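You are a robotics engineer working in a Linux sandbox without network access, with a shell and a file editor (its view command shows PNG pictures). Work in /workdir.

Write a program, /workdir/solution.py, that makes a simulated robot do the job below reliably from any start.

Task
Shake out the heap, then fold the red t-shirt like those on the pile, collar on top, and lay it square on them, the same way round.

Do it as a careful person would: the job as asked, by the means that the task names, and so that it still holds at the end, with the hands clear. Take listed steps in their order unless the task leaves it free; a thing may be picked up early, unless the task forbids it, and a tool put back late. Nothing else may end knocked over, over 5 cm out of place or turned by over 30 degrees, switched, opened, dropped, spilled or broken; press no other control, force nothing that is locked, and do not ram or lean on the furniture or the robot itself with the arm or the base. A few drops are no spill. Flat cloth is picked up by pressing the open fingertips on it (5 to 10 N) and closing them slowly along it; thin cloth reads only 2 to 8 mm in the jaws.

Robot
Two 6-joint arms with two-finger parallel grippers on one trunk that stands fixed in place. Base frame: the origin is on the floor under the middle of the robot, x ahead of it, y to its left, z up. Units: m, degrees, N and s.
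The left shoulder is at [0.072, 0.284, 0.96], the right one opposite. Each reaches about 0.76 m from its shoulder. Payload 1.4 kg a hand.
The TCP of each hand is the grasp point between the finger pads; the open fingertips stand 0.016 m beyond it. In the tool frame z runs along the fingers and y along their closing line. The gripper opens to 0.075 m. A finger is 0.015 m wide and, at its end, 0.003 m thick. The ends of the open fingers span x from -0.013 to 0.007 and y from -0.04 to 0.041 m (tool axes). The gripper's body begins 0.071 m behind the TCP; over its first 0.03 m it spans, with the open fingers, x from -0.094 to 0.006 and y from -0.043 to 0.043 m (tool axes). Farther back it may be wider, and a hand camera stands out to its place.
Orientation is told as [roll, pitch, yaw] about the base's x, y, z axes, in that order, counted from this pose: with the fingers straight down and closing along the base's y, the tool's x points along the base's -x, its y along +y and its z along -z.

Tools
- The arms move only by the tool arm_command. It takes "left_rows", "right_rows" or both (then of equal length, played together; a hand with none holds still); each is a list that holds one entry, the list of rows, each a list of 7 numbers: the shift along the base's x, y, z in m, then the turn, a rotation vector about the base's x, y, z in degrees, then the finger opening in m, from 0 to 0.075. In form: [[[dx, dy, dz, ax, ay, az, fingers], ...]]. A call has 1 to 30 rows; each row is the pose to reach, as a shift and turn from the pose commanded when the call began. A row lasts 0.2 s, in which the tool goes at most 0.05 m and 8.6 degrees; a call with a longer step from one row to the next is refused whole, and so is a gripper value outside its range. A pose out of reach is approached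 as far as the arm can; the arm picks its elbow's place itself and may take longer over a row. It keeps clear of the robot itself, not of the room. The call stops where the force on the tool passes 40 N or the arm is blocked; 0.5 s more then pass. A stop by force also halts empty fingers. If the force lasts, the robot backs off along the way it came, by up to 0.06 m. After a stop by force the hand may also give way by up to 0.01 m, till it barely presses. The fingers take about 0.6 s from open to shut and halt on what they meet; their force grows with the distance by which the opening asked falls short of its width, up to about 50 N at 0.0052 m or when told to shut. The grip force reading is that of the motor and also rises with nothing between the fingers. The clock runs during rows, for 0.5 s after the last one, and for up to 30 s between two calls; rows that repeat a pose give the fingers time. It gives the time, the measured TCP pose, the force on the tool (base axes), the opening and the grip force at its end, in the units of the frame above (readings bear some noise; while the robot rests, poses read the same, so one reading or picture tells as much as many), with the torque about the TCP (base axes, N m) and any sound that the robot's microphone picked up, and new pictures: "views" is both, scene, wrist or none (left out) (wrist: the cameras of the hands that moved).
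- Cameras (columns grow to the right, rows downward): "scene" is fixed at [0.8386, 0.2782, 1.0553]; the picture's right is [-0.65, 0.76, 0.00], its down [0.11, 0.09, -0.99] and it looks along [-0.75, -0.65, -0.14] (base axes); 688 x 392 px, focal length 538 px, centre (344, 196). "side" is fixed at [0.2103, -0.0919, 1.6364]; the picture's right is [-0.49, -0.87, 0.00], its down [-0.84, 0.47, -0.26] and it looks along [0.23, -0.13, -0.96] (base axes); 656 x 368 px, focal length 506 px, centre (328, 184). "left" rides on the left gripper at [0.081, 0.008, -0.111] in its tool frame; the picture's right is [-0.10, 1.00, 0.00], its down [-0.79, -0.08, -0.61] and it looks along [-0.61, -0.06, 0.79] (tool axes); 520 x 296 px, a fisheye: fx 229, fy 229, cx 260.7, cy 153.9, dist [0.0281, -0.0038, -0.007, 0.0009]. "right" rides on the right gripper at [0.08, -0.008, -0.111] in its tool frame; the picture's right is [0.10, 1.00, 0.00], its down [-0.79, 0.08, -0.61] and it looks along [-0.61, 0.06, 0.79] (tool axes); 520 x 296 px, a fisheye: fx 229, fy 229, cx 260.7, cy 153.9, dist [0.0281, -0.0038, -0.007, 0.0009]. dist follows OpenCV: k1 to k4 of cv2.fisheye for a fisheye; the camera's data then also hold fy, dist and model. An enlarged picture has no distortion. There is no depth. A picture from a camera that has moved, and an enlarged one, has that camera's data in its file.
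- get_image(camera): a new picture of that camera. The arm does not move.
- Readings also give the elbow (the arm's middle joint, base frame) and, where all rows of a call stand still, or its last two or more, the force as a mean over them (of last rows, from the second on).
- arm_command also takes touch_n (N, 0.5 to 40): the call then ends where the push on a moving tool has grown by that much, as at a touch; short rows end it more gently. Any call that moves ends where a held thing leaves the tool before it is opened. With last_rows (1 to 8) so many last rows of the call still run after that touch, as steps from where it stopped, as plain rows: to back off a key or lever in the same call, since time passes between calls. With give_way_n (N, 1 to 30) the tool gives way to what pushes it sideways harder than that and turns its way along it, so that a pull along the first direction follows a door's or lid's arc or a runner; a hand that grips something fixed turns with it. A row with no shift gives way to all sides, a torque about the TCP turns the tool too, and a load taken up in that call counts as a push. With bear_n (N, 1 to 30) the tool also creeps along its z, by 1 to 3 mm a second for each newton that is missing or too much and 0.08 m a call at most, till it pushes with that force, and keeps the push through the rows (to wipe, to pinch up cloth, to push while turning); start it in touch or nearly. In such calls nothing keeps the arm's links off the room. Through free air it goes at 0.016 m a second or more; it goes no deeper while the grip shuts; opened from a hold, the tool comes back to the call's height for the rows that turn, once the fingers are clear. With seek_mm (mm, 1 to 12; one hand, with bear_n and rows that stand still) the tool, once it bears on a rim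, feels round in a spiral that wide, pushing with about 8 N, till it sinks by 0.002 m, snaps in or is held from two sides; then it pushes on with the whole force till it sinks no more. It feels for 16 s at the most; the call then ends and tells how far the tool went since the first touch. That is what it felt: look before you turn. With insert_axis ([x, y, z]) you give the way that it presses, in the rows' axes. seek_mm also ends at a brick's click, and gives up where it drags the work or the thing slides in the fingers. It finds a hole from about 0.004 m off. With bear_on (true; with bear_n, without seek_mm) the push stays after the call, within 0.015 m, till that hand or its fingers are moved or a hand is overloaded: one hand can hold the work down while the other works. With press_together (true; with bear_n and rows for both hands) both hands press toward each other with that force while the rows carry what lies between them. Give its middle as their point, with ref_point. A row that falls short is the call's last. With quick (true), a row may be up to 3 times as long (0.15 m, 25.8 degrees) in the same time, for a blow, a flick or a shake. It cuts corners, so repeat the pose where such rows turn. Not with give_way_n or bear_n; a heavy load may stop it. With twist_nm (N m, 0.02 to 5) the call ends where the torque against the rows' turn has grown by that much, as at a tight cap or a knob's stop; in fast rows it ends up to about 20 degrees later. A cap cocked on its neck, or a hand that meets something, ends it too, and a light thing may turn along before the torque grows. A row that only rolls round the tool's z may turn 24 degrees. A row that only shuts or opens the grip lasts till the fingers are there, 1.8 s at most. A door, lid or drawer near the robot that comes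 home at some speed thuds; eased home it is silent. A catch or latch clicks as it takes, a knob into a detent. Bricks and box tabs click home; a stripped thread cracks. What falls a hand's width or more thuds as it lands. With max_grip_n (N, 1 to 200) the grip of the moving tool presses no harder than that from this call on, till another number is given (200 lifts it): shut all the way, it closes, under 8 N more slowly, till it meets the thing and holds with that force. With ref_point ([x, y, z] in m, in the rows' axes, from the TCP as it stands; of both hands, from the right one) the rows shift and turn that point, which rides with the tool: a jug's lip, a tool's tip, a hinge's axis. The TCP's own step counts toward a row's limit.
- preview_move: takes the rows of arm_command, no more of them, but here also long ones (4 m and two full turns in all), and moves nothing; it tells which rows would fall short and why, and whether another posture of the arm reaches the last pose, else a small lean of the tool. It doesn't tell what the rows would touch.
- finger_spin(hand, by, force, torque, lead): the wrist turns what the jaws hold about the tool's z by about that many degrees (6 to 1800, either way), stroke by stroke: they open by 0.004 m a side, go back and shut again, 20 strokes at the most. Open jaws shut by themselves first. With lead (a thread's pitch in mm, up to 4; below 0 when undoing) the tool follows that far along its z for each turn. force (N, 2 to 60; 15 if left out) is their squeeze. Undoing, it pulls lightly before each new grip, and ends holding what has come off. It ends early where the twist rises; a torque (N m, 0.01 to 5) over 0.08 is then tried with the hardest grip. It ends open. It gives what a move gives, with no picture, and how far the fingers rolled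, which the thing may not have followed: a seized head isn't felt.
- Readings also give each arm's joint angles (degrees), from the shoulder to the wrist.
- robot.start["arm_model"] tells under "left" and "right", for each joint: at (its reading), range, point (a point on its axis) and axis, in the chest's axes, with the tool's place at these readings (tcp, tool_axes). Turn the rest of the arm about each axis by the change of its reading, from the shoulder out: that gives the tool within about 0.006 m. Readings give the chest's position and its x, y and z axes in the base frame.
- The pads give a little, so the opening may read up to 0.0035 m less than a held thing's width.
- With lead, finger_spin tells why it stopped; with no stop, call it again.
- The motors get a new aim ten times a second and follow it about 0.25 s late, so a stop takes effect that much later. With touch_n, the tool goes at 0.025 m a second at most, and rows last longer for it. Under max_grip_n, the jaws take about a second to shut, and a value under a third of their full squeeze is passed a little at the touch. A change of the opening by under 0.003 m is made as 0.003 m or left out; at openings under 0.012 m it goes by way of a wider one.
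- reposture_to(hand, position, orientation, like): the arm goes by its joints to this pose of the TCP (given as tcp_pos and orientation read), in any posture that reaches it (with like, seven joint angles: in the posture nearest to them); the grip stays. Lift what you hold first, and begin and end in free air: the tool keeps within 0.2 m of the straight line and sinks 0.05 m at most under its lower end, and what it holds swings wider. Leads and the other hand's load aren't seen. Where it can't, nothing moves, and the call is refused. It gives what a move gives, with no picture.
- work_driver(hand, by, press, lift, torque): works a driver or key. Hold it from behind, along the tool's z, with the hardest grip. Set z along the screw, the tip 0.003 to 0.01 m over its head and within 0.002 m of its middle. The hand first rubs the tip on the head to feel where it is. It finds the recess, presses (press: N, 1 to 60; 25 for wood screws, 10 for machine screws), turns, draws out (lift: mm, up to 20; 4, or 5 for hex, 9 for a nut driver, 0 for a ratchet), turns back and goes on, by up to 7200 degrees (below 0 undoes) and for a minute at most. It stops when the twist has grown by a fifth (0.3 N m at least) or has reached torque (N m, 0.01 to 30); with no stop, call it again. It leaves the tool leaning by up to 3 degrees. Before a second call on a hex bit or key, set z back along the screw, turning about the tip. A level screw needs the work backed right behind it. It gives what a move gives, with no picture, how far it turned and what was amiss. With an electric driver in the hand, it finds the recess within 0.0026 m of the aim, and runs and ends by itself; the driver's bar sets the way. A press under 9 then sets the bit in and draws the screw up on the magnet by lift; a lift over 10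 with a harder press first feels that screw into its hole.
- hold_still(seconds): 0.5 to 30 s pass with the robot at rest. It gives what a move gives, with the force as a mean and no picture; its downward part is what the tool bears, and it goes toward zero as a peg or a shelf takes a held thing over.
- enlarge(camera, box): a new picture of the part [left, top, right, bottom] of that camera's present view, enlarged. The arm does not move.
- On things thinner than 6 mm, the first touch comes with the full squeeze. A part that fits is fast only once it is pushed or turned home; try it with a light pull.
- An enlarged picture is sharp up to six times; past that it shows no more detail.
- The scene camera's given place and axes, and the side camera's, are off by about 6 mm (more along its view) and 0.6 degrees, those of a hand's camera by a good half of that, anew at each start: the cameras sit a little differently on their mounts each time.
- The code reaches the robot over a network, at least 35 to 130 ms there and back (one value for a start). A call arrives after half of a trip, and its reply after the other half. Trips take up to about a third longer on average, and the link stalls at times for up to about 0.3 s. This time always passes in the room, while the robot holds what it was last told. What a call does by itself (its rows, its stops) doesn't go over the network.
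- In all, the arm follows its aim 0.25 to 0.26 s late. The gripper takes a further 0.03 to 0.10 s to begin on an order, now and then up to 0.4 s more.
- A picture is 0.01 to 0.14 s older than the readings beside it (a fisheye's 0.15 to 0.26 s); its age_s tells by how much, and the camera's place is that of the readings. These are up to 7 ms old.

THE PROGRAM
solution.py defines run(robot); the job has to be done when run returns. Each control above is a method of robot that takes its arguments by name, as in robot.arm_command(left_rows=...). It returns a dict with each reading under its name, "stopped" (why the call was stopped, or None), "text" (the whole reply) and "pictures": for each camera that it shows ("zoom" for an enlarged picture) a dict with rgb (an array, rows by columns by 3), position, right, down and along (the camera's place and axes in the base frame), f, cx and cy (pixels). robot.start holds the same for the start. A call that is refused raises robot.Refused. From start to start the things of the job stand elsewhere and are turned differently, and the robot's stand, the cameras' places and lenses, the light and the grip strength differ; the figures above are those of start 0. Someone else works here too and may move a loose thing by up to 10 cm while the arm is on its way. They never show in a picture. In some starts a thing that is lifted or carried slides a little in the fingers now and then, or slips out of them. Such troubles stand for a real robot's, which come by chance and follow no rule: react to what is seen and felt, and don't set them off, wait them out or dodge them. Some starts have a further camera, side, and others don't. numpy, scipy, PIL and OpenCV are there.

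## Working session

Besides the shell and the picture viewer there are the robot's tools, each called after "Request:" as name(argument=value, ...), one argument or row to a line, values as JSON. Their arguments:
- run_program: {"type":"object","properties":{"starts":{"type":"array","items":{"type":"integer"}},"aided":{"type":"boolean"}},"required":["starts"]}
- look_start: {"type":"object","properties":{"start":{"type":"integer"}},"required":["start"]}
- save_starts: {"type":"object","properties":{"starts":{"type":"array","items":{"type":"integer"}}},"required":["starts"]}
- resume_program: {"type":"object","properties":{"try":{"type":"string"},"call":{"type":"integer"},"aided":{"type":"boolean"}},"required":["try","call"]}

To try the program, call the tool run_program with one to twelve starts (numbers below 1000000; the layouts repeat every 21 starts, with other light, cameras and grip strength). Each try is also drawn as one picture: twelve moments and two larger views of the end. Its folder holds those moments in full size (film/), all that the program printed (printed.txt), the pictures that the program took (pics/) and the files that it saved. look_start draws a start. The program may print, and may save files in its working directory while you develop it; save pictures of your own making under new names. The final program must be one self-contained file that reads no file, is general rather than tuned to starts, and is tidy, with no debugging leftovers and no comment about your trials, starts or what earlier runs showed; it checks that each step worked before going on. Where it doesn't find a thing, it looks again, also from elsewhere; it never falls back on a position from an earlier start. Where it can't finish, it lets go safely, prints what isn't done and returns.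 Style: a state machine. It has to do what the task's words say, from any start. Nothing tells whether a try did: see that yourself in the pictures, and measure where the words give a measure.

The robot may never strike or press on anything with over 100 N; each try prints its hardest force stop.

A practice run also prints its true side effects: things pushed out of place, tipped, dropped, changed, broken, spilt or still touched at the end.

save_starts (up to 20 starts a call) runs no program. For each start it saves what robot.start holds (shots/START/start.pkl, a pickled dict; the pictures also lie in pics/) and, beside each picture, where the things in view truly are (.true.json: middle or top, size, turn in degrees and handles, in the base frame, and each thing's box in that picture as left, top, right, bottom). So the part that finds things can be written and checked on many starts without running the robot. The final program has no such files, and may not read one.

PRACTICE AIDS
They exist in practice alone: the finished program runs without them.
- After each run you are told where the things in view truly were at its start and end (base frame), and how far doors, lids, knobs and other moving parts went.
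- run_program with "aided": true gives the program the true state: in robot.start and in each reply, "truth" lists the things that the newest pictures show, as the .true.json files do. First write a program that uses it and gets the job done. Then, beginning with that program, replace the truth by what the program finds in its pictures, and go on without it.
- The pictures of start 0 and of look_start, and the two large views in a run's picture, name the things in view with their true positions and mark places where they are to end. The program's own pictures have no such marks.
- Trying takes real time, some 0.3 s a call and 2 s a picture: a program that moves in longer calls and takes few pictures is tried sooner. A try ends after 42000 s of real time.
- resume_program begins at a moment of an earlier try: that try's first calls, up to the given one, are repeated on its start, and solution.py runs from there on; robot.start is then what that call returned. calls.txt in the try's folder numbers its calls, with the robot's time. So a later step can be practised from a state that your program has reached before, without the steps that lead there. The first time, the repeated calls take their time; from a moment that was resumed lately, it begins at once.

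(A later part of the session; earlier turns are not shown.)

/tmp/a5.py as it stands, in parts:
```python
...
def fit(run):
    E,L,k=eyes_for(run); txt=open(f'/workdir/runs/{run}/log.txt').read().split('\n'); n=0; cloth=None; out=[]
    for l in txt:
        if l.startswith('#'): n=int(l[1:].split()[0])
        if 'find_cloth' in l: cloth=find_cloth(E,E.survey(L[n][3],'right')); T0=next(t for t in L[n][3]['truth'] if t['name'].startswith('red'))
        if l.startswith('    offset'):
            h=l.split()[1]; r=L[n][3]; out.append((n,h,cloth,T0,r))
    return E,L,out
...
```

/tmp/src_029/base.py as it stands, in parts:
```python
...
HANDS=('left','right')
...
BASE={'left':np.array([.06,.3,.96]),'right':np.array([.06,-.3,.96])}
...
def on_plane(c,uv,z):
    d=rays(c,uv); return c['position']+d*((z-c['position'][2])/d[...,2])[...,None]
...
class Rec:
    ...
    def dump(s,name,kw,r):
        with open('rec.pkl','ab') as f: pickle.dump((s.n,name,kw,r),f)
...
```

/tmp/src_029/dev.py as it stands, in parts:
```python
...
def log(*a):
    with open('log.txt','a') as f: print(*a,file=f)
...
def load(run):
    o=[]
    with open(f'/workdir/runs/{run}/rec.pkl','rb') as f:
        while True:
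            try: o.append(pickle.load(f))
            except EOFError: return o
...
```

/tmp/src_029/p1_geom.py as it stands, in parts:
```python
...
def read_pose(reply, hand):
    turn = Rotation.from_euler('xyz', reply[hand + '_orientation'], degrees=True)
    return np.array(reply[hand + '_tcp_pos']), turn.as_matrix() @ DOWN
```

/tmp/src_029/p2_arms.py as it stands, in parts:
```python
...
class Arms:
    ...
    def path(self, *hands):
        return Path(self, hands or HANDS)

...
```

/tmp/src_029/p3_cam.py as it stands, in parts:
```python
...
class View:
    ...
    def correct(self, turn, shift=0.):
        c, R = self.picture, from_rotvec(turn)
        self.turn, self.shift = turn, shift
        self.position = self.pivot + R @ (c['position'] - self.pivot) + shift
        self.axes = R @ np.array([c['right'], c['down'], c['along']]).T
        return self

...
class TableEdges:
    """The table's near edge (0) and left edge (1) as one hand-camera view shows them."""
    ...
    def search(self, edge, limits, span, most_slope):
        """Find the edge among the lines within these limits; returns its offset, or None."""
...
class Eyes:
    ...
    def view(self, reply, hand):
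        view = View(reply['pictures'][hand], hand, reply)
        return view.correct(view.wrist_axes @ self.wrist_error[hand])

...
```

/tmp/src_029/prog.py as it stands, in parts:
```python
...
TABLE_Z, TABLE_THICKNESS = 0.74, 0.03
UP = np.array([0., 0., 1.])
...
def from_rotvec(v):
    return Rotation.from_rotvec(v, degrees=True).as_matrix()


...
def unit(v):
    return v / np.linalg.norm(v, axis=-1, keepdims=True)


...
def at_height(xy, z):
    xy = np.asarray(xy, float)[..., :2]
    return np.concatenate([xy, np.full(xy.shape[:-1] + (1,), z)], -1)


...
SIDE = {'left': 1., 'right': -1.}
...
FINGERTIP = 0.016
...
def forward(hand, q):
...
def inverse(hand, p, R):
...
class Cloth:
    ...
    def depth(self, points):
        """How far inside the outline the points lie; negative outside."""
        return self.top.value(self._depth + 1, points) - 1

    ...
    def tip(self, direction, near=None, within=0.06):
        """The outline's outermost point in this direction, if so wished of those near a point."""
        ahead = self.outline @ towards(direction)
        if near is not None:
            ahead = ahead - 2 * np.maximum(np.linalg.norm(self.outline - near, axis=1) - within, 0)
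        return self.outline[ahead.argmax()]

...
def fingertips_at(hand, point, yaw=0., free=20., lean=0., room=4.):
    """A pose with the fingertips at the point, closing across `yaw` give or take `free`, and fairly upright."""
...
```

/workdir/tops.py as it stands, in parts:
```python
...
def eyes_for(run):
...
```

```bash
cd /workdir; cat > /tmp/a6.py <<'E'
import sys,glob,re,pickle; sys.path.insert(0,'/workdir'); sys.path.insert(0,'/tmp')
from a5 import *
def red_edges(v,white):
    rgb=(v.rgb+3.)/(white+3); r,g,b=np.moveaxis(np.log(cv2.GaussianBlur(rgb,(0,0),1.)),-1,0)
    hue,ch=np.degrees(np.arctan2(g-b,r-g)),np.hypot(g-b,r-g)
    m=((hue>-15)&(hue<30)&(ch>.33)&(rgb.max(2)>.15)&(v.clear>0)).astype(np.uint8); m=cv2.morphologyEx(m,cv2.MORPH_OPEN,np.ones((3,3)))
    cs=cv2.findContours(m,cv2.RETR_EXTERNAL,cv2.CHAIN_APPROX_NONE)[0]
    if not cs: return np.zeros((0,2))
    c=np.vstack([c[:,0] for c in cs if len(c)>60] or [cs[0][:,0]]); ok=cv2.erode(np.pad(v.clear,4),np.ones((9,9)))[4:-4,4:-4]
    return c[ok[c[:,1],c[:,0]]>0].astype(float)
res=[]
for d in sorted(glob.glob('runs/029_*')):
    R=d[5:]; E,L,out=fit(R)
    for n,h,cloth,T0,r in out:
        t=next((t for t in r['truth'] if t['name'].startswith('red')),None)
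        if T0['lies_open']<.8 or not t or abs(np.array(t['own_corners'])-T0['own_corners']).max()>.1: continue
        v=E.view(r,h); px_=red_edges(v,E.white[h])[::3]
        if len(px_)<40: continue
        turn=v.turn; tree=cKDTree(cloth.outline)
        def mis(x):
            v.correct(turn+x[:3],x[3:]/1000); p=v.on_plane(px_,CLOTH_Z); dist=np.linalg.norm(p-v.position,axis=1); el=(v.position[2]-CLOTH_Z)/dist
            return cloth.depth(np.clip(p[:,:2],[.15,-.6],[.95,.33]))/np.hypot(.002,.012*dist/el**1.5)
        best=None
        for x0 in ([0]*6,[0,0,0,-25,0,0],[0,0,0,0,-25,0],[0,0,0,0,25,0]):
            f=least_squares(lambda x:np.r_[mis(x)*.3,x/[2,2,2,30,30,8]],np.array(x0,float),loss='cauchy',f_scale=.5,diff_step=None,x_scale=[1,1,1,3,3,3],max_nfev=40)
            if best is None or f.cost<best.cost: best=f
        q=np.delete(r[h+'_joint angles'],2)
        print(R[-2:],n,h[0],'tcp',np.round(r[h+'_tcp_pos'],2),'q3 %.0f'%q[2],'F',np.round(r[h+'_force']),'turn',best.x[:3].round(1),'shift',best.x[3:].round(),'cost %.1f'%best.cost,'we',E.wrist_error[h].round(1),flush=True)
        res.append((R,n,h,q,best.x,best.cost))
pickle.dump(res,open('/tmp/a6.pkl','wb'))
E
timeout 560 python3 /tmp/a6.py > /tmp/a6.txt 2>&1; grep -E "^(63|77|75|66) " /tmp/a6.txt | cut -c1-150; tail -2 /tmp/a6.txt
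```

```text
63 41 l tcp [0.36 0.14 0.81] q3 103 F [ 1. -0.  1.] turn [-0. -0. -0.] shift [-0.  0.  0.] cost 1.7 we [ 5.2 -0.3  1.6]
63 41 r tcp [ 0.36 -0.15  0.81] q3 104 F [-0.  0.  1.] turn [ 0. -0. -0.] shift [0. 0. 0.] cost 4.7 we [ 0.8  0.9 -2.4]
63 52 l tcp [0.65 0.17 0.81] q3 29 F [-24.   6.  -1.] turn [  0.5 -21.   -0. ] shift [-0. -9. 34.] cost 16.2 we [ 5.2 -0.3  1.6]
63 52 r tcp [ 0.64 -0.18  0.81] q3 31 F [-0. -1.  1.] turn [-1. -0.  0.] shift [-0.  0.  0.] cost 3.2 we [ 0.8  0.9 -2.4]
63 57 l tcp [0.65 0.17 0.78] q3 33 F [-0. -0. -2.] turn [ 0.2 -0.1 -0. ] shift [ 0. 25.  1.] cost 13.2 we [ 5.2 -0.3  1.6]
63 57 r tcp [ 0.67 -0.2   0.81] q3 31 F [ 0. -0.  1.] turn [ 0. -0. -0.] shift [-25.   0.   0.] cost 4.3 we [ 0.8  0.9 -2.4]
66 29 l tcp [0.31 0.13 0.81] q3 115 F [-0.  1.  1.] turn [-0.5 -0.2  0. ] shift [-0.  0.  2.] cost 3.1 we [-2.5  0.5 -0.3]
66 29 r tcp [ 0.31 -0.14  0.81] q3 115 F [-0. -1.  1.] turn [ 0.4 -0.2 -0. ] shift [0. 0. 1.] cost 2.3 we [-1.8 -0.6 -1.9]
66 41 r tcp [0.3  0.14 0.81] q3 28 F [-3. -4.  0.] turn [-0. -0.  0.] shift [0. 0. 0.] cost 7.6 we [-1.8 -0.6 -1.9]
66 44 l tcp [0.6  0.19 0.82] q3 35 F [ 1. -1.  1.] turn [-0. -0.  0.] shift [0. 0. 0.] cost 1.6 we [-2.5  0.5 -0.3]
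75 29 l tcp [0.3  0.14 0.81] q3 118 F [ 1. -0.  1.] turn [-0.8 -0.4  0. ] shift [0. 0. 1.] cost 1.6 we [-2.   0.3 -0.6]
75 29 r tcp [ 0.3  -0.15  0.81] q3 119 F [-0.  0.  2.] turn [ 2.  -0.7  0. ] shift [ -0. -24.   8.] cost 7.2 we [ 4.6  2.4 -2.6]
75 39 l tcp [0.65 0.19 0.81] q3 34 F [-1.  1.  1.] turn [-1.2 -1.2  0. ] shift [ 0. -0.  0.] cost 5.2 we [-2.   0.3 -0.6]
75 39 r tcp [ 0.63 -0.17  0.81] q3 35 F [ 2. -0.  1.] turn [ 0.6 -0.3  0. ] shift [  0. -19.   2.] cost 2.3 we [ 4.6  2.4 -2.6]
75 51 r tcp [0.34 0.14 0.81] q3 27 F [-4. -7. -2.] turn [-0.6 -0.3 -0. ] shift [  0. -22.   3.] cost 6.4 we [ 4.6  2.4 -2.6]
75 54 l tcp [0.62 0.22 0.81] q3 32 F [3. 0. 1.] turn [ 2.  -2.1  0. ] shift [ 0.  0. 11.] cost 4.4 we [-2.   0.3 -0.6]
77 33 r tcp [0.31 0.13 0.81] q3 42 F [-1. -1.  1.] turn [-0.4 -0.1 -0. ] shift [  0. -18.   1.] cost 1.8 we [ 0.6 -1.  -1.5]
77 39 r tcp [0.3  0.14 0.81] q3 37 F [-1. -3. -0.] turn [-0.3 -0.1 -0. ] shift [ -0. -19.   1.] cost 1.4 we [ 0.6 -1.  -1.5]
77 45 r tcp [0.29 0.15 0.82] q3 32 F [ 0. -1.  1.] turn [-0.2 -0.1 -0. ] shift [ -0. -19.   1.] cost 1.2 we [ 0.6 -1.  -1.5]
77 51 r tcp [0.29 0.15 0.82] q3 30 F [1. 0. 1.] turn [-0.1  0.1 -0. ] shift [ -0. -19.   1.] cost 1.5 we [ 0.6 -1.  -1.5]
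77 54 l tcp [0.58 0.18 0.81] q3 33 F [-9.  2.  0.] turn [ -8.1 -27.3  -0.1] shift [-0. -1. 56.] cost 14.2 we [ 4.2 -1.2  0.5]
81 35 l tcp [0.68 0.16 0.82] q3 32 F [-1.  0.  2.] turn [-0. -0.  0.] shift [0. 0. 0.] cost 1.5 we [-1.  -1.1  3.9]
81 35 r tcp [ 0.69 -0.18  0.81] q3 26 F [0. 0. 1.] turn [-0.  -1.4 -0. ] shift [-24.   0.   5.] cost 8.0 we [-3.3  1.4 -2.5]
```

```bash
cd /workdir; cat > /tmp/a7.py <<'E'
import sys,glob,re,pickle; sys.path.insert(0,'/workdir')
from tops import *
rows=[]
for d in sorted(glob.glob('runs/028_*')+glob.glob('runs/029_*')):
    R=d[5:]; E,L,k=eyes_for(R); o={h:[] for h in HANDS}
    for (n,name,kw,r),(n2,name2,kw2,r2) in zip(L[1:],L[2:]):
        if name!='arm_command' or name2!='arm_command': continue
        for h in HANDS:
            if h+'_rows' in kw and h+'_rows' in kw2 and kw[h+'_rows'][0][-1][6]>.02 and kw2[h+'_rows'][0][-1][6]==0 and r[h+'_tcp_pos'][2]<.79:
                p,Rm=read_pose(r,h); tip=p+FINGERTIP*Rm[:,2]; rr=np.linalg.norm((tip-BASE[h])[:2]); F=r[h+'_force'][2]
                o[h].append((rr,tip[2]-.74,F,r2[h+'_gripper_width'])); rows.append((R,h,E.wrist_error[h],tip,np.delete(r[h+'_joint angles'],2),F,r2[h+'_gripper_width']))
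    for h in HANDS:
        a=np.array(sorted(o[h])); 
        print(R[-2:],h[0],E.wrist_error[h].round(1),' '.join('%.2f:%+d(%d)'%(x[0],x[1]*1000,x[2]) for x in a[np.unique(np.linspace(0,len(a)-1,8).round().astype(int))]) if len(a) else '')
pickle.dump(rows,open('/tmp/a7.pkl','wb'))
E
python3 /tmp/a7.py; cat calib_an.py | head -70
```

```text
42 l [3.1 0.3 1. ] 0.33:+1(4) 0.34:+2(4) 0.34:+1(5) 0.38:+0(3) 0.46:+14(8) 0.63:+17(4) 0.64:+20(5)
42 r [ 1.   1.2 -2.8] 0.33:+2(6) 0.34:+1(6) 0.37:+3(4) 0.40:+2(6) 0.44:+1(4) 0.63:+8(3) 0.65:+10(3)
43 l [ 0.5 -0.9  1.8] 0.30:+3(6) 0.41:+4(4) 0.44:+2(4) 0.57:+6(3) 0.61:+12(5) 0.62:+10(2) 0.69:+10(2)
43 r [ 1.9 -0.1  3.7] 0.28:+2(7) 0.30:+2(7) 0.37:+2(4) 0.39:+0(4) 0.43:+1(3) 0.45:+2(3) 0.50:+10(4)
44 l [ 1.2 -1.1 -0. ] 0.44:+2(4) 0.56:+6(3) 0.60:+7(3) 0.61:+10(3) 0.62:+9(4) 0.67:+18(3) 0.68:+11(2)
44 r [ 3.1  0.4 -4.8] 0.29:+0(6) 0.40:+1(4) 0.41:+0(3) 0.47:+3(3) 0.50:+14(6) 0.62:+13(3) 0.63:+13(5)
45 l [-3.1  0.5  0.2] 0.28:+1(6) 0.42:+2(4) 0.59:+3(1) 0.60:+2(2) 0.62:+3(1) 0.64:+2(4) 0.64:+6(1)
45 r [-1.4 -1.4 -2. ] 0.29:+1(5) 0.30:+2(7) 0.40:+1(6) 0.41:+1(4) 0.60:+3(3) 0.61:+3(3) 0.61:+4(3)
46 l [-0.3 -1.9  0.1] 0.36:+2(5) 0.37:+2(3) 0.38:+3(4) 0.38:+1(5) 0.40:+3(3) 0.63:+11(7) 0.68:+9(3)
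46 r [2.  1.3 2.4] 0.31:+1(6) 0.37:+2(5) 0.41:+2(4) 0.49:+2(3) 0.62:+8(3) 0.63:+10(4) 0.64:+10(3)
47 l [-2.  -1.3 -2.1] 0.33:+2(6) 0.33:+1(6) 0.36:+1(4) 0.40:+1(5) 0.43:+1(5) 0.61:+7(2) 0.63:+5(3)
47 r [0.8 1.  0.7] 0.32:+2(6) 0.33:+2(6) 0.38:+3(5) 0.41:+2(4) 0.44:+1(2) 0.63:+8(2) 0.64:+8(3)
49 l [ 2.2 -1.2 -0.7] 0.29:+2(6) 0.30:+2(6) 0.37:+2(4) 0.40:+2(3) 0.42:+11(8) 0.62:+11(4) 0.64:+21(6)
49 r [ 1.4 -0.6 -0.4] 0.27:+1(8) 0.30:+2(7) 0.36:+0(3) 0.39:+1(4) 0.40:+3(4) 0.61:+8(4) 0.61:+9(3)
50 l [ 1.7 -0.6 -1.7] 0.27:+1(6) 0.28:+1(6) 0.31:+1(7) 0.43:+1(3) 0.57:+7(2) 0.60:+13(4)
50 r [-3.  -0.6 -2. ] 0.27:+1(9) 0.28:+1(6) 0.31:+1(4) 0.34:+1(4) 0.41:+1(5) 0.58:+0(2)
52 l [-1.3  0.3  1.7] 0.44:+1(3) 0.47:+5(4) 0.52:+9(4) 0.57:+8(3) 0.65:+10(3) 0.66:+7(3)
52 r [-1.3  0.9  0.6] 0.43:+2(3) 0.46:+10(1) 0.49:+2(3) 0.55:+4(1) 0.65:+4(1)
54 l [-1.6  0.4 -0.7] 0.28:+2(8) 0.41:+1(4) 0.53:+2(4) 0.54:+6(6) 0.61:+2(2) 0.63:+4(2) 0.68:+2(1)
54 r [ 4.1  2.5 -2. ] 0.27:+0(6) 0.28:+2(8) 0.33:+1(4) 0.38:+1(4) 0.44:+0(2) 0.49:+16(8) 0.63:+10(3)
55 l [-1.6  0.2 -1.8] 0.28:+1(6) 0.30:+2(7) 0.36:+1(5) 0.38:+1(4) 0.38:+3(8) 0.55:+9(5) 0.58:+2(3)
55 r [ 0.5 -1.7  3.8] 0.28:+2(6) 0.29:+1(5) 0.38:+1(3) 0.38:+4(5) 0.41:+0(3) 0.52:+4(3) 0.60:+5(2)
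60 l [-1.3 -1.4  3.9] 0.41:+2(4) 0.41:+2(3) 0.45:+2(3) 0.46:+2(3) 0.60:+5(3) 0.63:+3(1) 0.64:+3(3)
60 r [-3.   1.1 -2.5] 0.41:+2(3) 0.41:+2(4) 0.45:+3(3) 0.46:+2(4) 0.50:+5(2) 0.63:+0(0) 0.63:+0(1)
63 l [ 5.2 -0.3  1.6] 0.34:+1(6) 0.41:+0(4) 0.61:+13(9) 0.61:+13(6) 0.61:+14(7) 0.63:+13(11) 0.64:+13(6)
63 r [ 0.8  0.9 -2.4] 0.34:+2(8) 0.39:+2(6) 0.43:+1(4) 0.43:+1(4) 0.44:+0(3) 0.62:+10(5) 0.63:+10(4)
64 l [ 0.6 -0.9  2. ] 0.33:+5(10) 0.42:+2(4) 0.51:+6(6) 0.55:+5(5) 0.61:+12(3)
64 r [1.6 0.  3.9] 0.34:+7(11) 0.39:+0(4) 0.42:+1(3) 0.51:+4(4) 0.55:+4(3)
66 l [-2.5  0.5 -0.3] 0.30:+1(6) 0.33:+2(6) 0.41:+1(4) 0.50:+5(6) 0.55:+2(3) 0.56:+2(4) 0.65:+6(3)
66 r [-1.8 -0.6 -1.9] 0.29:+2(6) 0.34:+3(8) 0.39:+1(5) 0.40:+1(3) 0.50:+6(4) 0.54:+6(2) 0.56:+4(3) 0.57:+3(1)
67 l [-0.6 -1.6 -0.2] 0.40:+2(5) 0.40:+2(5) 0.40:+2(5) 0.41:+6(5) 0.59:+11(4) 0.62:+10(7) 0.64:+7(3) 0.64:+8(3)
67 r [2.  1.  2.3] 0.40:+2(4) 0.42:+8(6) 0.49:+3(2) 0.56:+10(5) 0.58:+10(5) 0.58:+9(4) 0.65:+10(3) 0.66:+12(4)
70 l [ 1.   0.1 -0.5] 0.31:+2(7) 0.33:+7(10) 0.38:+1(5) 0.39:+2(4) 0.50:+6(5) 0.56:+7(5) 0.57:+8(6) 0.62:+17(8)
70 r [ 2.  -1.1 -0.4] 0.35:+7(10) 0.36:+1(5) 0.37:+1(5) 0.42:+1(3) 0.52:+4(3) 0.54:+4(5) 0.56:+5(5) 0.63:+10(3)
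71 l [ 1.6 -0.7 -1.4] 0.28:+1(7) 0.31:+6(18) 0.34:+6(13) 0.41:+1(4) 0.50:+4(5) 0.57:+7(4) 0.57:+10(3) 0.61:+13(5)
71 r [-2.9 -0.6 -1.7] 0.28:+1(6) 0.28:+2(9) 0.33:+3(9) 0.34:+0(5) 0.50:+6(6) 0.53:+5(2) 0.55:+1(3) 0.56:+3(2)
73 l [-1.   0.4  1.4] 0.42:+4(5) 0.45:+1(4) 0.55:+7(4) 0.59:+7(3) 0.64:+5(5) 0.64:+10(4)
73 r [-1.5  0.9  0.9] 0.40:+3(4) 0.42:+2(5) 0.49:+1(4) 0.53:+8(2) 0.56:+4(4) 0.61:+13(4) 0.63:+4(2)
75 l [-2.   0.3 -0.6] 0.29:+0(7) 0.40:+1(5) 0.52:+5(4) 0.53:+4(7) 0.54:+6(5) 0.57:+1(2) 0.61:+2(2)
75 r [ 4.6  2.4 -2.6] 0.29:+2(6) 0.34:+0(4) 0.39:+1(3) 0.51:+5(5) 0.61:+12(6) 0.61:+13(4)
76 l [-1.4 -0.1 -1.9] 0.29:+1(6) 0.32:+6(6) 0.33:+4(13) 0.50:+6(6) 0.52:+4(4) 0.56:+2(3) 0.56:+5(2) 0.63:+8(2)
76 r [ 0.5 -1.4  3.1] 0.30:+5(12) 0.33:+5(11) 0.38:+1(4) 0.51:+3(3) 0.55:+4(5) 0.57:+4(4) 0.58:+4(3) 0.59:+8(3)
77 l [ 4.2 -1.2  0.5] 0.43:+1(3) 0.46:+3(5) 0.57:+9(5) 0.66:+21(4)
77 r [ 0.6 -1.  -1.5] 0.36:+0(4) 0.41:+1(5) 0.49:+1(3) 0.51:+4(5) 0.51:+5(4) 0.51:+5(4) 0.52:+5(3)
79 l [-2.4 -0.6 -1.9] 0.33:+2(5) 0.34:+2(6) 0.38:+2(5) 0.41:+2(4) 0.56:+5(3) 0.56:+3(3) 0.56:+2(4) 0.60:+7(4)
79 r [0.8 0.9 0.4] 0.32:+5(10) 0.38:+3(4) 0.39:+2(4) 0.50:+6(5) 0.53:+12(3) 0.54:+5(4) 0.57:+7(4) 0.61:+11(3)
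81 l [-1.  -1.1  3.9] 0.44:+6(3) 0.46:+2(4) 0.62:+7(3) 0.62:+3(2) 0.63:+3(1) 0.63:+3(3) 0.64:+3(2) 0.69:+4(2)
81 r [-3.3  1.4 -2.5] 0.45:+2(4) 0.51:+4(3) 0.63:+0(1) 0.64:+0(3) 0.64:+0(2) 0.66:+0(1) 0.66:+0(3) 0.68:+0(2)
import sys,pickle,os; sys.path.insert(0,'/workdir/src')
from base import *
from scipy.optimize import least_squares
from scipy.ndimage import map_coordinates
def pics(n):
    out=[]; T={}
    R=[]
    if n<12: R+=pickle.load(open(f'runs/006_start{n}/log.pkl','rb'))
    if os.path.exists(f'runs/008_start{n}'):
        L=load(f'008_start{n}'); R+=[r for k,nm,kw,r in L if nm=='arm_command' and (k<3 or k>19)]
    heap=None
    for r in R:
        for t in r.get('truth',[]):
            if t['name'].startswith('red') and heap is None: heap=t['centre']
        for h in HANDS:
            if h in r.get('pictures',{}) and r[h+'_gripper_width']>.07: out.append((h,np.delete(r[h+'_joint angles'],2),pose(r,h),r['pictures'][h]))
    return out,heap
def turned(c,w,t=np.zeros(3)):
    R=rotm(w); return dict(c,position=c['position']+t,right=R@c['right'],down=R@c['down'],along=R@c['along'])
def outline(tb,step=.012):
    x0,x1,y0,y1=tb; P=[];N=[];K=[]
    for k,(a,b,nn) in enumerate([((x0,y0),(x0,y1),(1,0)),((x1,y0),(x1,y1),(-1,0)),((x0,y0),(x1,y0),(0,1)),((x0,y1),(x1,y1),(0,-1))]):
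        m=int(np.hypot(a[0]-b[0],a[1]-b[1])/step); s=np.linspace(.03,.97,m)[:,None]
        P.append(np.c_[np.array(a)*(1-s)+np.array(b)*s,np.full(m,.74)]); N.append(np.tile([*nn,0],(m,1))); K+=[k]*m
    return np.vstack(P),np.vstack(N),np.array(K)
def valid(c):
    g=c['rgb'].astype(np.float32); v=g.max(2); sat=(v-g.min(2))/(v+1)
    m=np.zeros(v.shape,np.uint8); cv2.circle(m,(260,154),252,1,-1); m[:3]=0; m[-3:]=0
    cv2.fillPoly(m,[np.array([[200,105],[215,105],[215,215],[305,215],[305,105],[335,105],[420,215],[400,296],[130,296],[105,215]])],0)
    return m
def score_img(c):
    lab=cv2.GaussianBlur(cv2.cvtColor(c['rgb'],cv2.COLOR_RGB2LAB).astype(np.float32),(0,0),.9)
    return lab[...,0]-2.5*np.hypot(lab[...,1]-128,lab[...,2]-128)
def measure(c,cc,tb,span):
    P,N,K=outline(tb); u=project(cc,P); t=project(cc,P+np.cross(N,[0,0,1])*.003)-u; t/=np.linalg.norm(t,axis=1,keepdims=True); nn=t[:,::-1]*[1,-1]
    nn*=np.sign(((project(cc,P+N*.003)-u)*nn).sum(1))[:,None]
    s=np.arange(-span-1,span+1.01,.5); G=u[:,None]+s[None,:,None]*nn[:,None]
    S=score_img(c); V=map_coordinates(S,[G[...,1],G[...,0]],order=1); ok=map_coordinates(valid(c),[G[...,1],G[...,0]],order=0).min(1)>0
    ok&=(P-cc['position'])@cc['along']>0
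    D=V[:,4:]-V[:,:-4]; j=D.argmax(1).clip(1,D.shape[1]-2); i=np.arange(len(j)); a,b,d=D[i,j-1],D[i,j],D[i,j+1]
    off=s[2:-2][j]+.25*(a-d)/(a-2*b+d-1e-6); ok&=(b>7)&(b>=a)&(b>=d)
    return (u+off[:,None]*nn)[ok],K[ok]
def resid(cc,uv,K,tb):
    d=rays(cc,uv); p=cc['position']; r=np.zeros(len(K))
    for k in range(4):
        a=np.array([tb[k],0,.74]) if k<2 else np.array([0,tb[k],.74]); e=np.array([0,1.,0]) if k<2 else np.array([1.,0,0])
        nn=np.cross(a-p,e); r[K==k]=d[K==k]@nn/np.linalg.norm(nn)*229
    return r
def coarse(c,tb):
    S=cv2.GaussianBlur(score_img(c),(0,0),1.5); m=valid(c); P,N,K=outline(tb,.04); best=(-1,None); g=np.arange(-5,5.1,1.)
    W=np.array(np.meshgrid(g,g,g)).reshape(3,-1).T; R=Rot.from_rotvec(W,degrees=True).as_matrix()
    Q=np.einsum('kji,nj->kni',R,P-c['position'])+c['position']; Q2=np.einsum('kji,nj->kni',R,P+N*.003-c['position'])+c['position']
    u=project(c,Q); nn=project(c,Q2)-u; nn/=np.linalg.norm(nn,axis=-1,keepdims=True)
    f=lambda im,v:map_coordinates(im,[v[...,1],v[...,0]],order=0)
    sc=np.clip(f(S,u+3*nn)-f(S,u-3*nn),0,20)*f(m,u+3*nn)*f(m,u-3*nn)
    return W[(sc.sum(1)-(W**2).sum(1)*.8).argmax()]
if __name__=='__main__':
    D={}
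    for n in [0,1,2,3,5,6,7,8,9,12,13,14]:
        O,heap=pics(n); e=round(heap[0]*20)/20-.1; l=round((heap[1]+.02)*20)/20+.65; tb=np.array([e,e+.7,l-1.4,l]); obs=[]; ims=[]
        for h,q,ps,c in O:
            w=coarse(c,tb)
            for span in(7,4,3):
                uv,K=measure(c,turned(c,w),tb,span)
                if len(K)>10: w=least_squares(lambda w:np.r_[resid(turned(c,w),uv,K,tb),w*.5],w,loss='soft_l1').x
            im=c['rgb'][...,::-1].copy()
            for p in project(turned(c,w),outline(tb,.03)[0]): cv2.circle(im,tuple(np.clip(p,-99,999).astype(int).tolist()),1,(255,0,0),-1)
            for p in uv: im[int(p[1]+.5),int(p[0]+.5)]=(0,0,255)
            ims.append(im); obs.append((h,q,ps,c,uv,K,w))
        D[n]=(tb,obs)
```

```bash
cd /workdir; cat > /tmp/j1.py <<'E'
"""collect observations: per start, per hand: views with traced table edges and red edges"""
import sys,glob,re,pickle; sys.path.insert(0,'/workdir'); sys.path.insert(0,'/tmp')
from tops import *
def red_edges(v,white):
    rgb=(v.rgb+3.)/(white+3); r,g,b=np.moveaxis(np.log(cv2.GaussianBlur(rgb,(0,0),1.)),-1,0)
    hue,ch=np.degrees(np.arctan2(g-b,r-g)),np.hypot(g-b,r-g)
    m=((hue>-15)&(hue<30)&(ch>.33)&(rgb.max(2)>.15)&(v.clear>0)).astype(np.uint8); m=cv2.morphologyEx(m,cv2.MORPH_OPEN,np.ones((3,3)))
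    cs=cv2.findContours(m,cv2.RETR_EXTERNAL,cv2.CHAIN_APPROX_NONE)[0]
    if not cs: return np.zeros((0,2))
    c=np.vstack([c[:,0] for c in cs if len(c)>60] or [cs[0][:,0]]); ok=cv2.erode(np.pad(v.clear,4),np.ones((9,9)))[4:-4,4:-4]
    return c[ok[c[:,1],c[:,0]]>0].astype(float)
D={}
for d in sorted(glob.glob('runs/028_*')+glob.glob('runs/029_*')):
    R=d[5:]; E,L,k=eyes_for(R); est=E.corner.copy(); E.corner=np.round(E.corner*20)/20; obs=[]; last={h:None for h in HANDS}
    for n,name,kw,r in L:
        if name not in('start','arm_command'): continue
        for h in HANDS:
            if h not in r.get('pictures',{}): continue
            q=np.delete(r[h+'_joint angles'],2)
            if any(o['h']==h and abs(o['q']-q).max()<6 for o in obs): continue
            v=E.view(r,h); e=TableEdges(v,E.white[h]); near,left=E.corner; x,y,z=v.position; half=max(1.6*(z-TABLE_Z),.3)
            e.search(0,(near-.06,near+.06),(max(y-half,-.95),min(y+half,.28)),.15); e.search(1,(left-.07,left+.07),(max(near+.02,x-.15),min(near+.66,x+.5)),.15)
            obs.append(dict(n=n,h=h,q=q,rays=e.rays,pose=read_pose(r,h),cam={k:c for k,c in r['pictures'][h].items() if k!='rgb'}))
    D[R]=dict(corner=E.corner,est=est,we=E.wrist_error,obs=obs); print(R,est,len(obs),[sum(len(o['rays'][0])>10 or len(o['rays'][1])>10 for o in obs if o['h']==h) for h in HANDS],flush=True)
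pickle.dump(D,open('/tmp/j1.pkl','wb'))
E
timeout 560 python3 /tmp/j1.py | tail -24
```

```text
028_start42 [0.302 0.343] 19 [8, 10]
028_start43 [0.251 0.348] 20 [8, 9]
028_start44 [0.251 0.295] 17 [6, 8]
028_start45 [0.249 0.309] 18 [7, 8]
028_start46 [0.34  0.354] 17 [6, 8]
028_start47 [0.296 0.349] 20 [7, 10]
028_start49 [0.2   0.292] 20 [9, 10]
028_start50 [0.2   0.349] 17 [8, 7]
028_start52 [0.351 0.348] 19 [7, 10]
028_start54 [0.198 0.4  ] 22 [8, 9]
028_start55 [0.246 0.401] 20 [8, 10]
028_start60 [0.389 0.401] 16 [7, 7]
029_start63 [0.296 0.35 ] 19 [10, 8]
029_start64 [0.249 0.346] 21 [9, 10]
029_start66 [0.249 0.304] 25 [9, 13]
029_start67 [0.343 0.356] 28 [10, 16]
029_start70 [0.196 0.296] 23 [9, 11]
029_start71 [0.201 0.347] 28 [10, 14]
029_start73 [0.345 0.352] 25 [9, 14]
029_start75 [0.202 0.402] 27 [10, 12]
029_start76 [0.252 0.4  ] 36 [13, 21]
029_start77 [0.195 0.285] 21 [10, 10]
029_start79 [0.246 0.35 ] 30 [12, 16]
029_start81 [0.398 0.395] 19 [8, 9]
```

```bash
cd /workdir; cat > /tmp/j2.py <<'E'
import sys,pickle; sys.path.insert(0,'/workdir/src')
from dev import *
from prog import *
D=pickle.load(open('/tmp/j1.pkl','rb'))
def cam(o,dq,mount):
    h=o['h']; p0,R0=forward(h,o['q']); p1,R1=forward(h,o['q']+dq); W=R1@R0.T; p,R=o['pose']; c=o['cam']
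    pos=p+(p1-p0)+W@(c['position']-p)+W@R@mount[3:]/1000
    axes=W@R@from_rotvec(mount[:3])@R.T@np.array([c['right'],c['down'],c['along']]).T
    return pos,axes
def mis(o,corner,dq,mount):
    pos,axes=cam(o,dq,mount)
    def off(edge,z):
        normal=unit(np.cross(at_height(corner,z)-pos,np.cross(TableEdges.INWARD[edge],UP))); return o['rays'][edge][::3]@axes.T@normal*229
    u,l=off(0,TABLE_Z),off(0,TABLE_Z-TABLE_THICKNESS*(pos[0]<corner[0]))
    return np.r_[np.where(abs(u)<abs(l),u,l),off(1,TABLE_Z)]
if __name__=='__main__':
  out={}
  for R,d in D.items():
    for h in HANDS:
        obs=[o for o in d['obs'] if o['h']==h]
        x=np.zeros(12)
        for scale in(10,3,1):
            def err(x):
                m=np.concatenate([mis(o,d['corner'],x[:6],x[6:]) for o in obs])
                return np.r_[.5*np.sign(m)*np.sqrt(np.log1p((m/scale)**2)),x/([3]*6+[.4]*3+[3]*3)]
            x=least_squares(err,x,max_nfev=25).x
        out[R,h]=x
        e=[(forward(h,inverse(h,*ps)+x[:6])[0]-ps[0])*1000 for ps in (fingertips_at(h,[.3,SIDE[h]*.3,.742]),fingertips_at(h,[.3,SIDE[h]*.15,.742]),fingertips_at(h,[.65,SIDE[h]*.2,.742]))]
        print(R[-2:],h[0],x[:6].round(1),'tcp',*[v.round().astype(int) for v in e],' '.join('%.1f'%np.median(abs(m)) for m in(mis(o,d['corner'],x[:6],x[6:]) for o in obs) if len(m)>3)[:52],flush=True)
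  pickle.dump(out,open('/tmp/j2.pkl','wb'))
E
timeout 570 python3 /tmp/j2.py
```

```text
42 l [-1.8  1.8 -2.8  5.1 -1.2 -2.8] tcp [-7  6  3] [-3 10  2] [-12  20  -8] 0.4 1.2 4.5 0.8 0.3 0.6 11.6 0.3
42 r [-0.2  0.3  2.1 -1.5  1.  -2.4] tcp [-11  -5  -6] [ -7 -10  -7] [ -4  -7 -12] 0.3 0.4 0.4 0.2 0.3 0.3 0.2 0.3 0.2 0.1
43 l [ 0.3  0.7 -0.1  0.1  0.8 -1.5] tcp [-2  2 -2] [-1  3 -3] [-2  1 -6] 0.2 0.4 1.4 0.4 1.0 0.4 0.3 0.2
43 r [-0.7  0.4  1.4 -0.4 -0.5  3.7] tcp [-11   1  -4] [-8 -4 -5] [ -6  -4 -12] 0.1 0.6 0.3 0.3 0.2 0.9 0.1 0.1 0.3
44 l [ 0.3  1.1 -1.3  1.8  1.3  0.3] tcp [-1  2  0] [ 0  3 -1] [-5  2 -6] 0.2 0.2 1.5 0.5 0.1 0.3
44 r [-1.1  2.  -2.2  3.1 -0.1 -5.3] tcp [-3 -8 -1] [  0 -10  -2] [ -8 -16 -11] 0.1 0.4 0.3 0.1 1.1 0.3 0.1 1.4
45 l [-0.  -1.3  0.5 -2.3 -1.6 -0.1] tcp [10 -5  3] [ 7 -9  4] [10 -7 13] 0.4 0.2 0.8 0.1 0.1 0.3 0.1
45 r [ 0.4  0.4 -1.3 -0.2 -0.5 -1.9] tcp [9 1 1] [6 6 1] [4 5 4] 0.3 0.2 0.4 0.4 0.4 0.3 0.2 0.2
46 l [ 0.7  0.7  0.  -0.8  1.3  0.6] tcp [ 1  0 -4] [ 1  0 -4] [ 0 -4 -6] 0.2 0.3 0.3 0.1 0.1 0.2
46 r [-0.3  0.9 -0.6  1.4  1.3  2.2] tcp [-4 -3 -1] [-2 -5 -2] [-5 -6 -7] 0.3 1.1 0.7 0.3 0.7 0.2 0.4 0.4
47 l [ 0.7 -0.7  0.3 -1.4  0.8  2.9] tcp [ 6 -3  1] [ 4 -6  1] [ 6 -9  7] 0.2 0.3 0.2 0.1 0.5 0.4 0.3
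47 r [ 0.5  1.  -1.8  1.4  1.7  1.3] tcp [ 5 -2  1] [5 1 0] [-1  1 -2] 0.2 0.1 0.1 0.2 0.2 0.3 0.5 0.3 0.2 0.2
49 l [ 0.2  1.3 -1.2  2.6  0.8  0.7] tcp [-7  1 -1] [-6  4 -2] [-10   1  -9] 0.1 0.3 4.6 8.3 0.5 0.4 0.3 0.3 0.5
49 r [-0.7  1.3 -1.   1.2 -1.  -0.4] tcp [-2  0 -2] [-2 -2 -3] [-5 -5 -9] 0.2 0.3 0.2 0.1 0.3 0.8 0.3 0.2 0.3 0.7
50 l [ 0.4  0.3 -0.8  2.4  0.5  2.1] tcp [-5 -2  2] [-5  0  2] [-7 -3 -1] 0.1 0.1 1.2 69.2 0.1 0.2 0.3 0.1
50 r [ 1.1  0.7 -0.6 -2.3  0.  -1.9] tcp [12  3 -3] [ 7  9 -3] [ 7 11 -1] 0.3 0.2 0.6 0.1 0.3 0.2 0.2
52 l [ 0.7 -1.1  0.4 -0.2 -1.  -1.3] tcp [ 1 -5  3] [-2 -5  4] [  1 -10   9] 0.2 0.2 0.2 0.8 0.3 1.4 0.3
52 r [ 0.5  0.1 -0.2 -0.6  1.1  0.8] tcp [4 0 0] [ 3  2 -1] [2 3 1] 0.2 0.2 0.3 0.3 0.3 0.7 0.2 0.1 1.4 1.5
54 l [ 0.3 -1.   0.8 -1.8 -0.7  0.9] tcp [ 5 -4  1] [ 3 -6  2] [ 6 -7  8] 0.1 0.2 61.8 0.2 0.2 0.7 0.4 0.1
54 r [-1.1  3.3 -3.6  4.3  2.4 -2.1] tcp [ -3 -13  -2] [  3 -14  -5] [-11 -22 -18] 0.2 0.4 1.9 0.8 0.2 1.9 0.3 2.3 1.0
55 l [ 0.2 -0.6  0.4 -1.3 -0.7  1.9] tcp [ 4 -4  0] [ 2 -6  1] [ 4 -6  5] 0.2 0.3 0.4 0.1 0.2 0.4 0.1 0.3
55 r [-0.3  0.8 -0.5  0.2 -1.4  3.5] tcp [ 0  6 -2] [-1  5 -2] [-1  4 -6] 0.3 0.2 0.2 0.1 0.2 0.6 0.2 0.2 0.5 0.4
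60 l [ 1.3 -0.8  1.  -1.6  2.  -2.9] tcp [2 3 0] [1 1 0] [ 3 -6  5] 0.1 0.1 0.3 0.1 0.2 0.1 0.1
60 r [ 1.  -0.4  0.7 -2.5  1.7 -3.2] tcp [ 7 -3 -1] [ 6  1 -2] [8 4 4] 0.3 0.3 2.0 0.3 0.3 0.8 0.3
63 l [-0.5  4.7 -4.7  5.7  0.5 -2.2] tcp [-4  5 -4] [-2  8 -7] [-17  12 -26] 0.2 0.2 8.1 4.6 0.3 0.5 0.3 15.6 1.4 12.8
63 r [ 0.3  1.   0.1 -0.2  1.3 -2.2] tcp [-3 -4 -4] [-2 -6 -5] [ -3  -3 -10] 0.3 0.6 0.2 0.2 0.3 0.1 0.2 0.2
64 l [ 0.6 -0.6  0.   0.8  0.7 -1.5] tcp [-2  1  3] [-2  1  3] [-2 -2  5] 0.2 0.2 4.3 0.6 0.2 0.5 0.3 0.9 5.1
64 r [-0.3  0.9  0.   0.6 -0.3  3.7] tcp [-6  3 -3] [-5  0 -4] [ -5   0 -10] 0.3 0.5 0.7 0.1 0.2 0.4 0.6 1.0 0.4 0.2
66 l [ 0.6 -2.9  1.6 -2.  -1.6  0.6] tcp [ 6 -8  7] [  2 -10   9] [  9 -13  23] 0.4 0.3 0.1 0.3 5.7 0.4 0.2 0.5 1.4
66 r [ 0.2  0.4  0.  -1.4 -0.5 -2.3] tcp [ 4  0 -2] [ 3  2 -2] [ 4  2 -2] 0.4 0.4 0.4 0.5 0.5 0.4 0.2 0.3 0.2 1.6 0.3 0.4 0.2
67 l [ 1.   0.2  0.2 -0.6  1.2  1.3] tcp [ 0 -2 -2] [-1 -2 -2] [-1 -8 -3] 0.2 0.2 0.4 0.3 0.2 0.2 0.3 0.6 0.2 0.8
67 r [-0.4  1.4 -0.3  1.   0.7  1.9] tcp [-7 -2 -4] [-4 -5 -5] [ -7  -6 -13] 0.4 1.6 0.1 0.3 1.4 0.5 0.2 0.4 1.0 0.6 4.4 0.8 0.4 
70 l [ 0.9  0.9 -4.2  3.8 -0.   1.3] tcp [13 -5  8] [  8 -11   8] [ -1 -11  10] 0.7 0.1 23.5 0.8 1.8 3.0 0.2 0.1 1.1
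70 r [-0.9  0.8 -0.4  1.1 -1.3 -0.9] tcp [-4 -1 -1] [-3 -3 -1] [-4 -7 -7] 0.1 0.2 0.1 0.1 0.2 0.2 0.2 0.8 0.7 0.3 0.2
71 l [ 0.3  1.9 -2.1  2.3  0.9  1.5] tcp [ 0  0 -1] [ 0  0 -3] [-6 -1 -9] 0.1 0.2 10.6 0.8 0.3 3.4 0.4 0.1 0.1 1.2
71 r [-0.  -1.1  1.4 -2.6 -0.7 -2.5] tcp [4 0 0] [3 2 0] [7 1 6] 0.3 0.3 0.6 0.4 0.7 0.4 0.6 0.3 0.8 0.7 0.8 0.7 0.7 
73 l [ 0.7 -0.2  0.1 -1.2 -1.  -1. ] tcp [ 5 -5  0] [ 1 -7  0] [  3 -10   3] 0.1 0.4 0.2 0.2 0.4 0.4 0.4 0.2 5.2
73 r [ 0.5 -0.5  1.1 -1.4  1.1  1.1] tcp [-1 -1 -1] [ 0  0 -1] [2 3 1] 0.2 0.2 0.3 0.4 0.3 0.5 0.2 0.1 0.6 0.3 1.3 0.4 0.4 
75 l [ 0.6 -1.7  1.4 -1.8 -0.5  1.1] tcp [ 2 -5  2] [ 0 -6  4] [  5 -10  11] 0.1 0.2 61.3 0.3 0.2 0.1 4.6 0.1 0.2 0.3
75 r [-1.2  2.3 -2.1  4.   1.5 -2.4] tcp [ -9 -11  -1] [ -3 -14  -3] [-12 -20 -15] 0.7 0.4 0.4 0.2 0.6 1.0 1.5 2.5 0.5 7.1 0.2 0.6
76 l [ 0.3 -0.9  1.1 -1.6 -0.7  2.3] tcp [ 1 -5  0] [ 0 -5  1] [ 4 -8  4] 0.3 0.2 0.4 0.1 0.5 0.3 0.1 0.9 0.3 2.2 0.4 0.4 0.2
76 r [-0.3  0.5  0.5 -0.4 -1.6  2.8] tcp [-4  6 -3] [-4  3 -3] [-2  3 -7] 0.4 0.4 0.1 0.2 0.1 0.3 0.1 0.3 1.3 0.5 0.3 0.5 0.1 
77 l [ 0.   1.4 -2.1  4.8  1.6 -0.4] tcp [-9  5  3] [-6  9  2] [-14   8  -7] 0.3 0.2 6.8 23.3 0.3 8.3 15.7 9.3 3.4 0.8
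77 r [-0.7  0.2  1.6 -1.4 -1.7 -1.9] tcp [-7  1 -5] [-7 -3 -5] [-2 -4 -9] 0.2 0.2 0.3 0.2 0.2 0.4 0.4 0.2 0.0 0.3
79 l [ 1.1 -0.9  0.6 -1.9  0.8  2.7] tcp [ 6 -4  1] [ 4 -8  1] [  6 -12   8] 0.4 0.1 0.6 0.1 0.7 0.3 0.2 4.4 0.4 0.5 0.2 2.8
79 r [-0.2  0.5  1.5 -1.3  0.6  0.3] tcp [-8 -2 -6] [-6 -6 -7] [ -3  -4 -12] 0.4 0.8 0.1 0.5 0.5 0.4 0.3 0.6 0.7 0.6 0.2 0.6 0.8 
81 l [ 1.3 -1.   0.1 -0.3  1.8 -3. ] tcp [4 2 4] [ 3 -1  4] [ 3 -7 11] 0.2 0.1 0.2 0.1 0.2 0.2 0.5 0.5
81 r [ 1.5 -0.6  1.3 -2.8  1.4 -3. ] tcp [ 4  0 -2] [ 2  2 -2] [ 5 10  3] 0.2 0.5 3.3 0.5 0.6 0.6 0.2 0.2 0.2
```

```bash
cd /workdir; cat > /tmp/j3.py <<'E'
import sys; sys.path.insert(0,'/tmp')
from j2 import *
X=pickle.load(open('/tmp/j2.pkl','rb'))
L=load('029_start63'); print([ (j['range']) for j in L[0][3]['arm_model']['left']['joints']] if 'joints' in L[0][3]['arm_model']['left'] else L[0][3]['arm_model']['left'])
for R,h in(('029_start63','left'),('029_start77','left'),('028_start42','left'),('029_start75','right')):
    d=D[R]; x=X[R,h]
    for o in d['obs']:
        if o['h']!=h: continue
        m=mis(o,d['corner'],x[:6],x[6:]); print(R[-2:],o['n'],o['q'].round(),o['pose'][0].round(2),[len(r) for r in o['rays']],np.percentile(m,[10,50,90]).round(1) if len(m) else '', 'fk diff',((forward(h,o['q'])[0]-o['pose'][0])*1000).round())
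E
python3 /tmp/j3.py | cut -c1-200
```

```text
{'at': [49.43, 27.54, 0.0, 68.31, 83.01, 89.52, 49.26], 'range': [[-148.0, 173.0], [-88.0, 118.0], [0.0, 0.0], [2.0, 175.0], [-88.0, 88.0], [2.0, 178.0], [-118.0, 118.0]], 'point': [[0.06, 0.3, -0.040
63 0 [49. 28. 68. 83. 90. 49.] [ 0.27 -0.    0.99] [87, 78] [-0.5 -0.1  0.6] fk diff [ 0. -0.  0.]
63 1 [10. 41. 88. 67. 88.  9.] [0.37 0.23 0.83] [100, 34] [-0.1  0.2  4.1] fk diff [-0.  0. -0.]
63 2 [-9. -1. 57. 81. 90.  1.] [0.37 0.35 1.2 ] [0, 28] [7.7 8.1 8.5] fk diff [ 0. -0. -1.]
63 8 [64. 69. 37. 45. 90. -1.] [ 0.32 -0.24  0.81] [21, 0] [4.  4.6 5.9] fk diff [-0.  0.  0.]
63 13 [65. 74. 28. 52. 89. -1.] [ 0.31 -0.24  0.81] [16, 0] [-0.5 -0.1  0.2] fk diff [-0. -0.  0.]
63 32 [20. 47. 78. 54. 90. 20.] [0.44 0.14 0.81] [0, 68] [-0.7 -0.5 -0.4] fk diff [ 0. -0. -0.]
63 41 [ 25.  32. 103.  44.  90.  25.] [0.36 0.14 0.81] [100, 68] [-0.4  0.2  0.5] fk diff [-1. -0. -0.]
63 52 [13. 74. 29. 49. 96. 11.] [0.65 0.17 0.81] [0, 59] [12.4 15.6 16.6] fk diff [ 0. -0. -0.]
63 57 [12. 76. 33. 42. 91.  0.] [0.65 0.17 0.78] [0, 53] [-2.4  0.4  1.8] fk diff [ 0.  0. -0.]
63 66 [20. 73. 27. 68. 90.  0.] [0.56 0.12 0.81] [0, 52] [ 9.4 12.8 14.8] fk diff [0. 1. 0.]
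77 0 [52. 34. 58. 84. 90. 52.] [ 0.28 -0.04  0.99] [40, 84] [-0.5  0.1  0.6] fk diff [-0. -0. -0.]
77 1 [ 23.  26. 114.  55.  84.  23.] [0.26 0.18 0.83] [100, 32] [-0.3  0.1  0.3] fk diff [-0.  0. -0.]
77 2 [-10.   0.  56.  82.  90.   0.] [0.38 0.35 1.21] [0, 21] [6.7 6.8 6.9] fk diff [ 0. -0. -0.]
77 9 [75. 76. 25. 45. 86. -5.] [ 0.21 -0.31  0.81] [21, 0] [20.2 23.3 27.1] fk diff [-0.  0. -0.]
77 22 [22. 50. 70. 58. 90. 22.] [0.45 0.12 0.81] [0, 40] [-0.7 -0.1  0.3] fk diff [-0.  0. -0.]
77 33 [-8. 36. 69. 61. 88. -7.] [0.5  0.36 0.93] [0, 25] [7.5 8.3 9.1] fk diff [-0.  0. -0.]
77 36 [14. 70. 33. 58. 94. 12.] [0.6  0.16 0.81] [0, 59] [11.4 15.7 17. ] fk diff [0. 0. 0.]
77 54 [13. 70. 33. 65. 92. 10.] [0.58 0.18 0.81] [0, 46] [ 5.2  9.3 11.3] fk diff [ 0. -0.  0.]
77 59 [58. 56. 60. 66. 87. 54.] [ 0.26 -0.11  0.82] [87, 78] [-0.6  3.4  6.3] fk diff [ 0.  0. -0.]
77 62 [ 47.  38. 114.   1.  58.  49.] [ 0.26 -0.08  0.79] [57, 0] [-1.3 -0.7  0.8] fk diff [ 0. -0.  0.]
42 0 [ 0.  4. 91. 84. 90. -0.] [0.31 0.3  1.02] [87, 94] [-0.8 -0.1  0.4] fk diff [-0.  0. -0.]
42 1 [ 5. 41. 87. 67. 89.  5.] [0.37 0.26 0.83] [100, 27] [0.6 1.2 2.1] fk diff [-0. -0.  0.]
42 2 [-10.   0.  56.  82.  90.  -0.] [0.37 0.36 1.21] [0, 21] [4.3 4.5 4.7] fk diff [-0.  0. -0.]
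42 8 [64. 71. 34. 44. 90. -1.] [ 0.32 -0.25  0.81] [29, 0] [-0.2  0.8  1.8] fk diff [0. 0. 0.]
42 25 [19. 41. 88. 51. 90. 19.] [0.42 0.16 0.81] [22, 53] [-0.2  0.2  0.7] fk diff [-0. -0. -0.]
42 35 [ 24.  31. 105.  44.  90.  23.] [0.36 0.15 0.81] [100, 49] [-1.4 -0.6 -0. ] fk diff [-0.  0.  0.]
42 47 [13. 72. 32. 43. 90.  1.] [0.66 0.17 0.81] [0, 53] [ 9.7 11.6 13.8] fk diff [0. 1. 0.]
42 78 [ 44.  31. 107.  17.  92.   4.] [0.37 0.   0.81] [46, 0] [-0.   0.2  0.5] fk diff [ 0. -0.  0.]
75 0 [  2.  -5. 108.  76.  90.   2.] [ 0.27 -0.29  0.98] [84, 60] [-0.3  0.7  2.6] fk diff [-0. -0.  0.]
75 1 [  56.   10.   32.   78.  105. -107.] [ 0.34 -0.03  1.35] [18, 42] [0.2 0.4 0.6] fk diff [ 0.  0. -0.]
75 6 [  13.   11.   30.   79.  105. -108.] [ 0.46 -0.3   1.35] [26, 0] [-0.8 -0.4 -0. ] fk diff [-0.  0. -0.]
75 8 [-10.  31. 104.  44.  90.  -0.] [ 0.39 -0.36  0.81] [0, 0]  fk diff [-0.  0. -0.]
75 20 [20. 41. 86. 52. 90. 20.] [ 0.42 -0.15  0.82] [0, 45] [-0.4 -0.2 -0. ] fk diff [-0. -0.  0.]
75 29 [ 29.  22. 119.  38.  90.  28.] [ 0.3  -0.15  0.81] [22, 52] [0.1 0.6 1.3] fk diff [-0.  1.  0.]
75 39 [12. 70. 35. 48. 90.  1.] [ 0.63 -0.17  0.81] [0, 44] [-1.1 -1.  -0.8] fk diff [-0. -0. -0.]
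75 51 [54. 73. 27. 73. 90. 48.] [0.34 0.14 0.81] [0, 50] [0.2 1.5 3.1] fk diff [ 0. -0. -0.]
75 54 [44. 47. 97.  8. 59. 47.] [0.33 0.11 0.79] [0, 61] [-3.  -2.5 -1.8] fk diff [-0. -0. -0.]
75 59 [-8. 36. 68. 61. 88. -8.] [ 0.5  -0.36  0.93] [0, 38] [-0.7 -0.5 -0.4] fk diff [ 0. -0.  0.]
75 62 [ 8. 70. 33. 56. 92.  7.] [ 0.62 -0.22  0.82] [0, 0]  fk diff [-0. -0.  0.]
75 64 [11. 61. 28. 72. 93.  1.] [ 0.58 -0.21  0.91] [0, 54] [-9.  -7.1 -5.1] fk diff [ 0. -1.  0.]
75 66 [  46.    7.   38.   75.  104. -108.] [ 0.38 -0.08  1.34] [25, 19] [-0.6 -0.2  0.1] fk diff [-0.  0.  0.]
75 76 [ 37.  21. 121.  27.  73. -55.] [ 0.32 -0.09  0.8 ] [34, 38] [-0.   0.6  1.8] fk diff [-0. -0.  0.]
```

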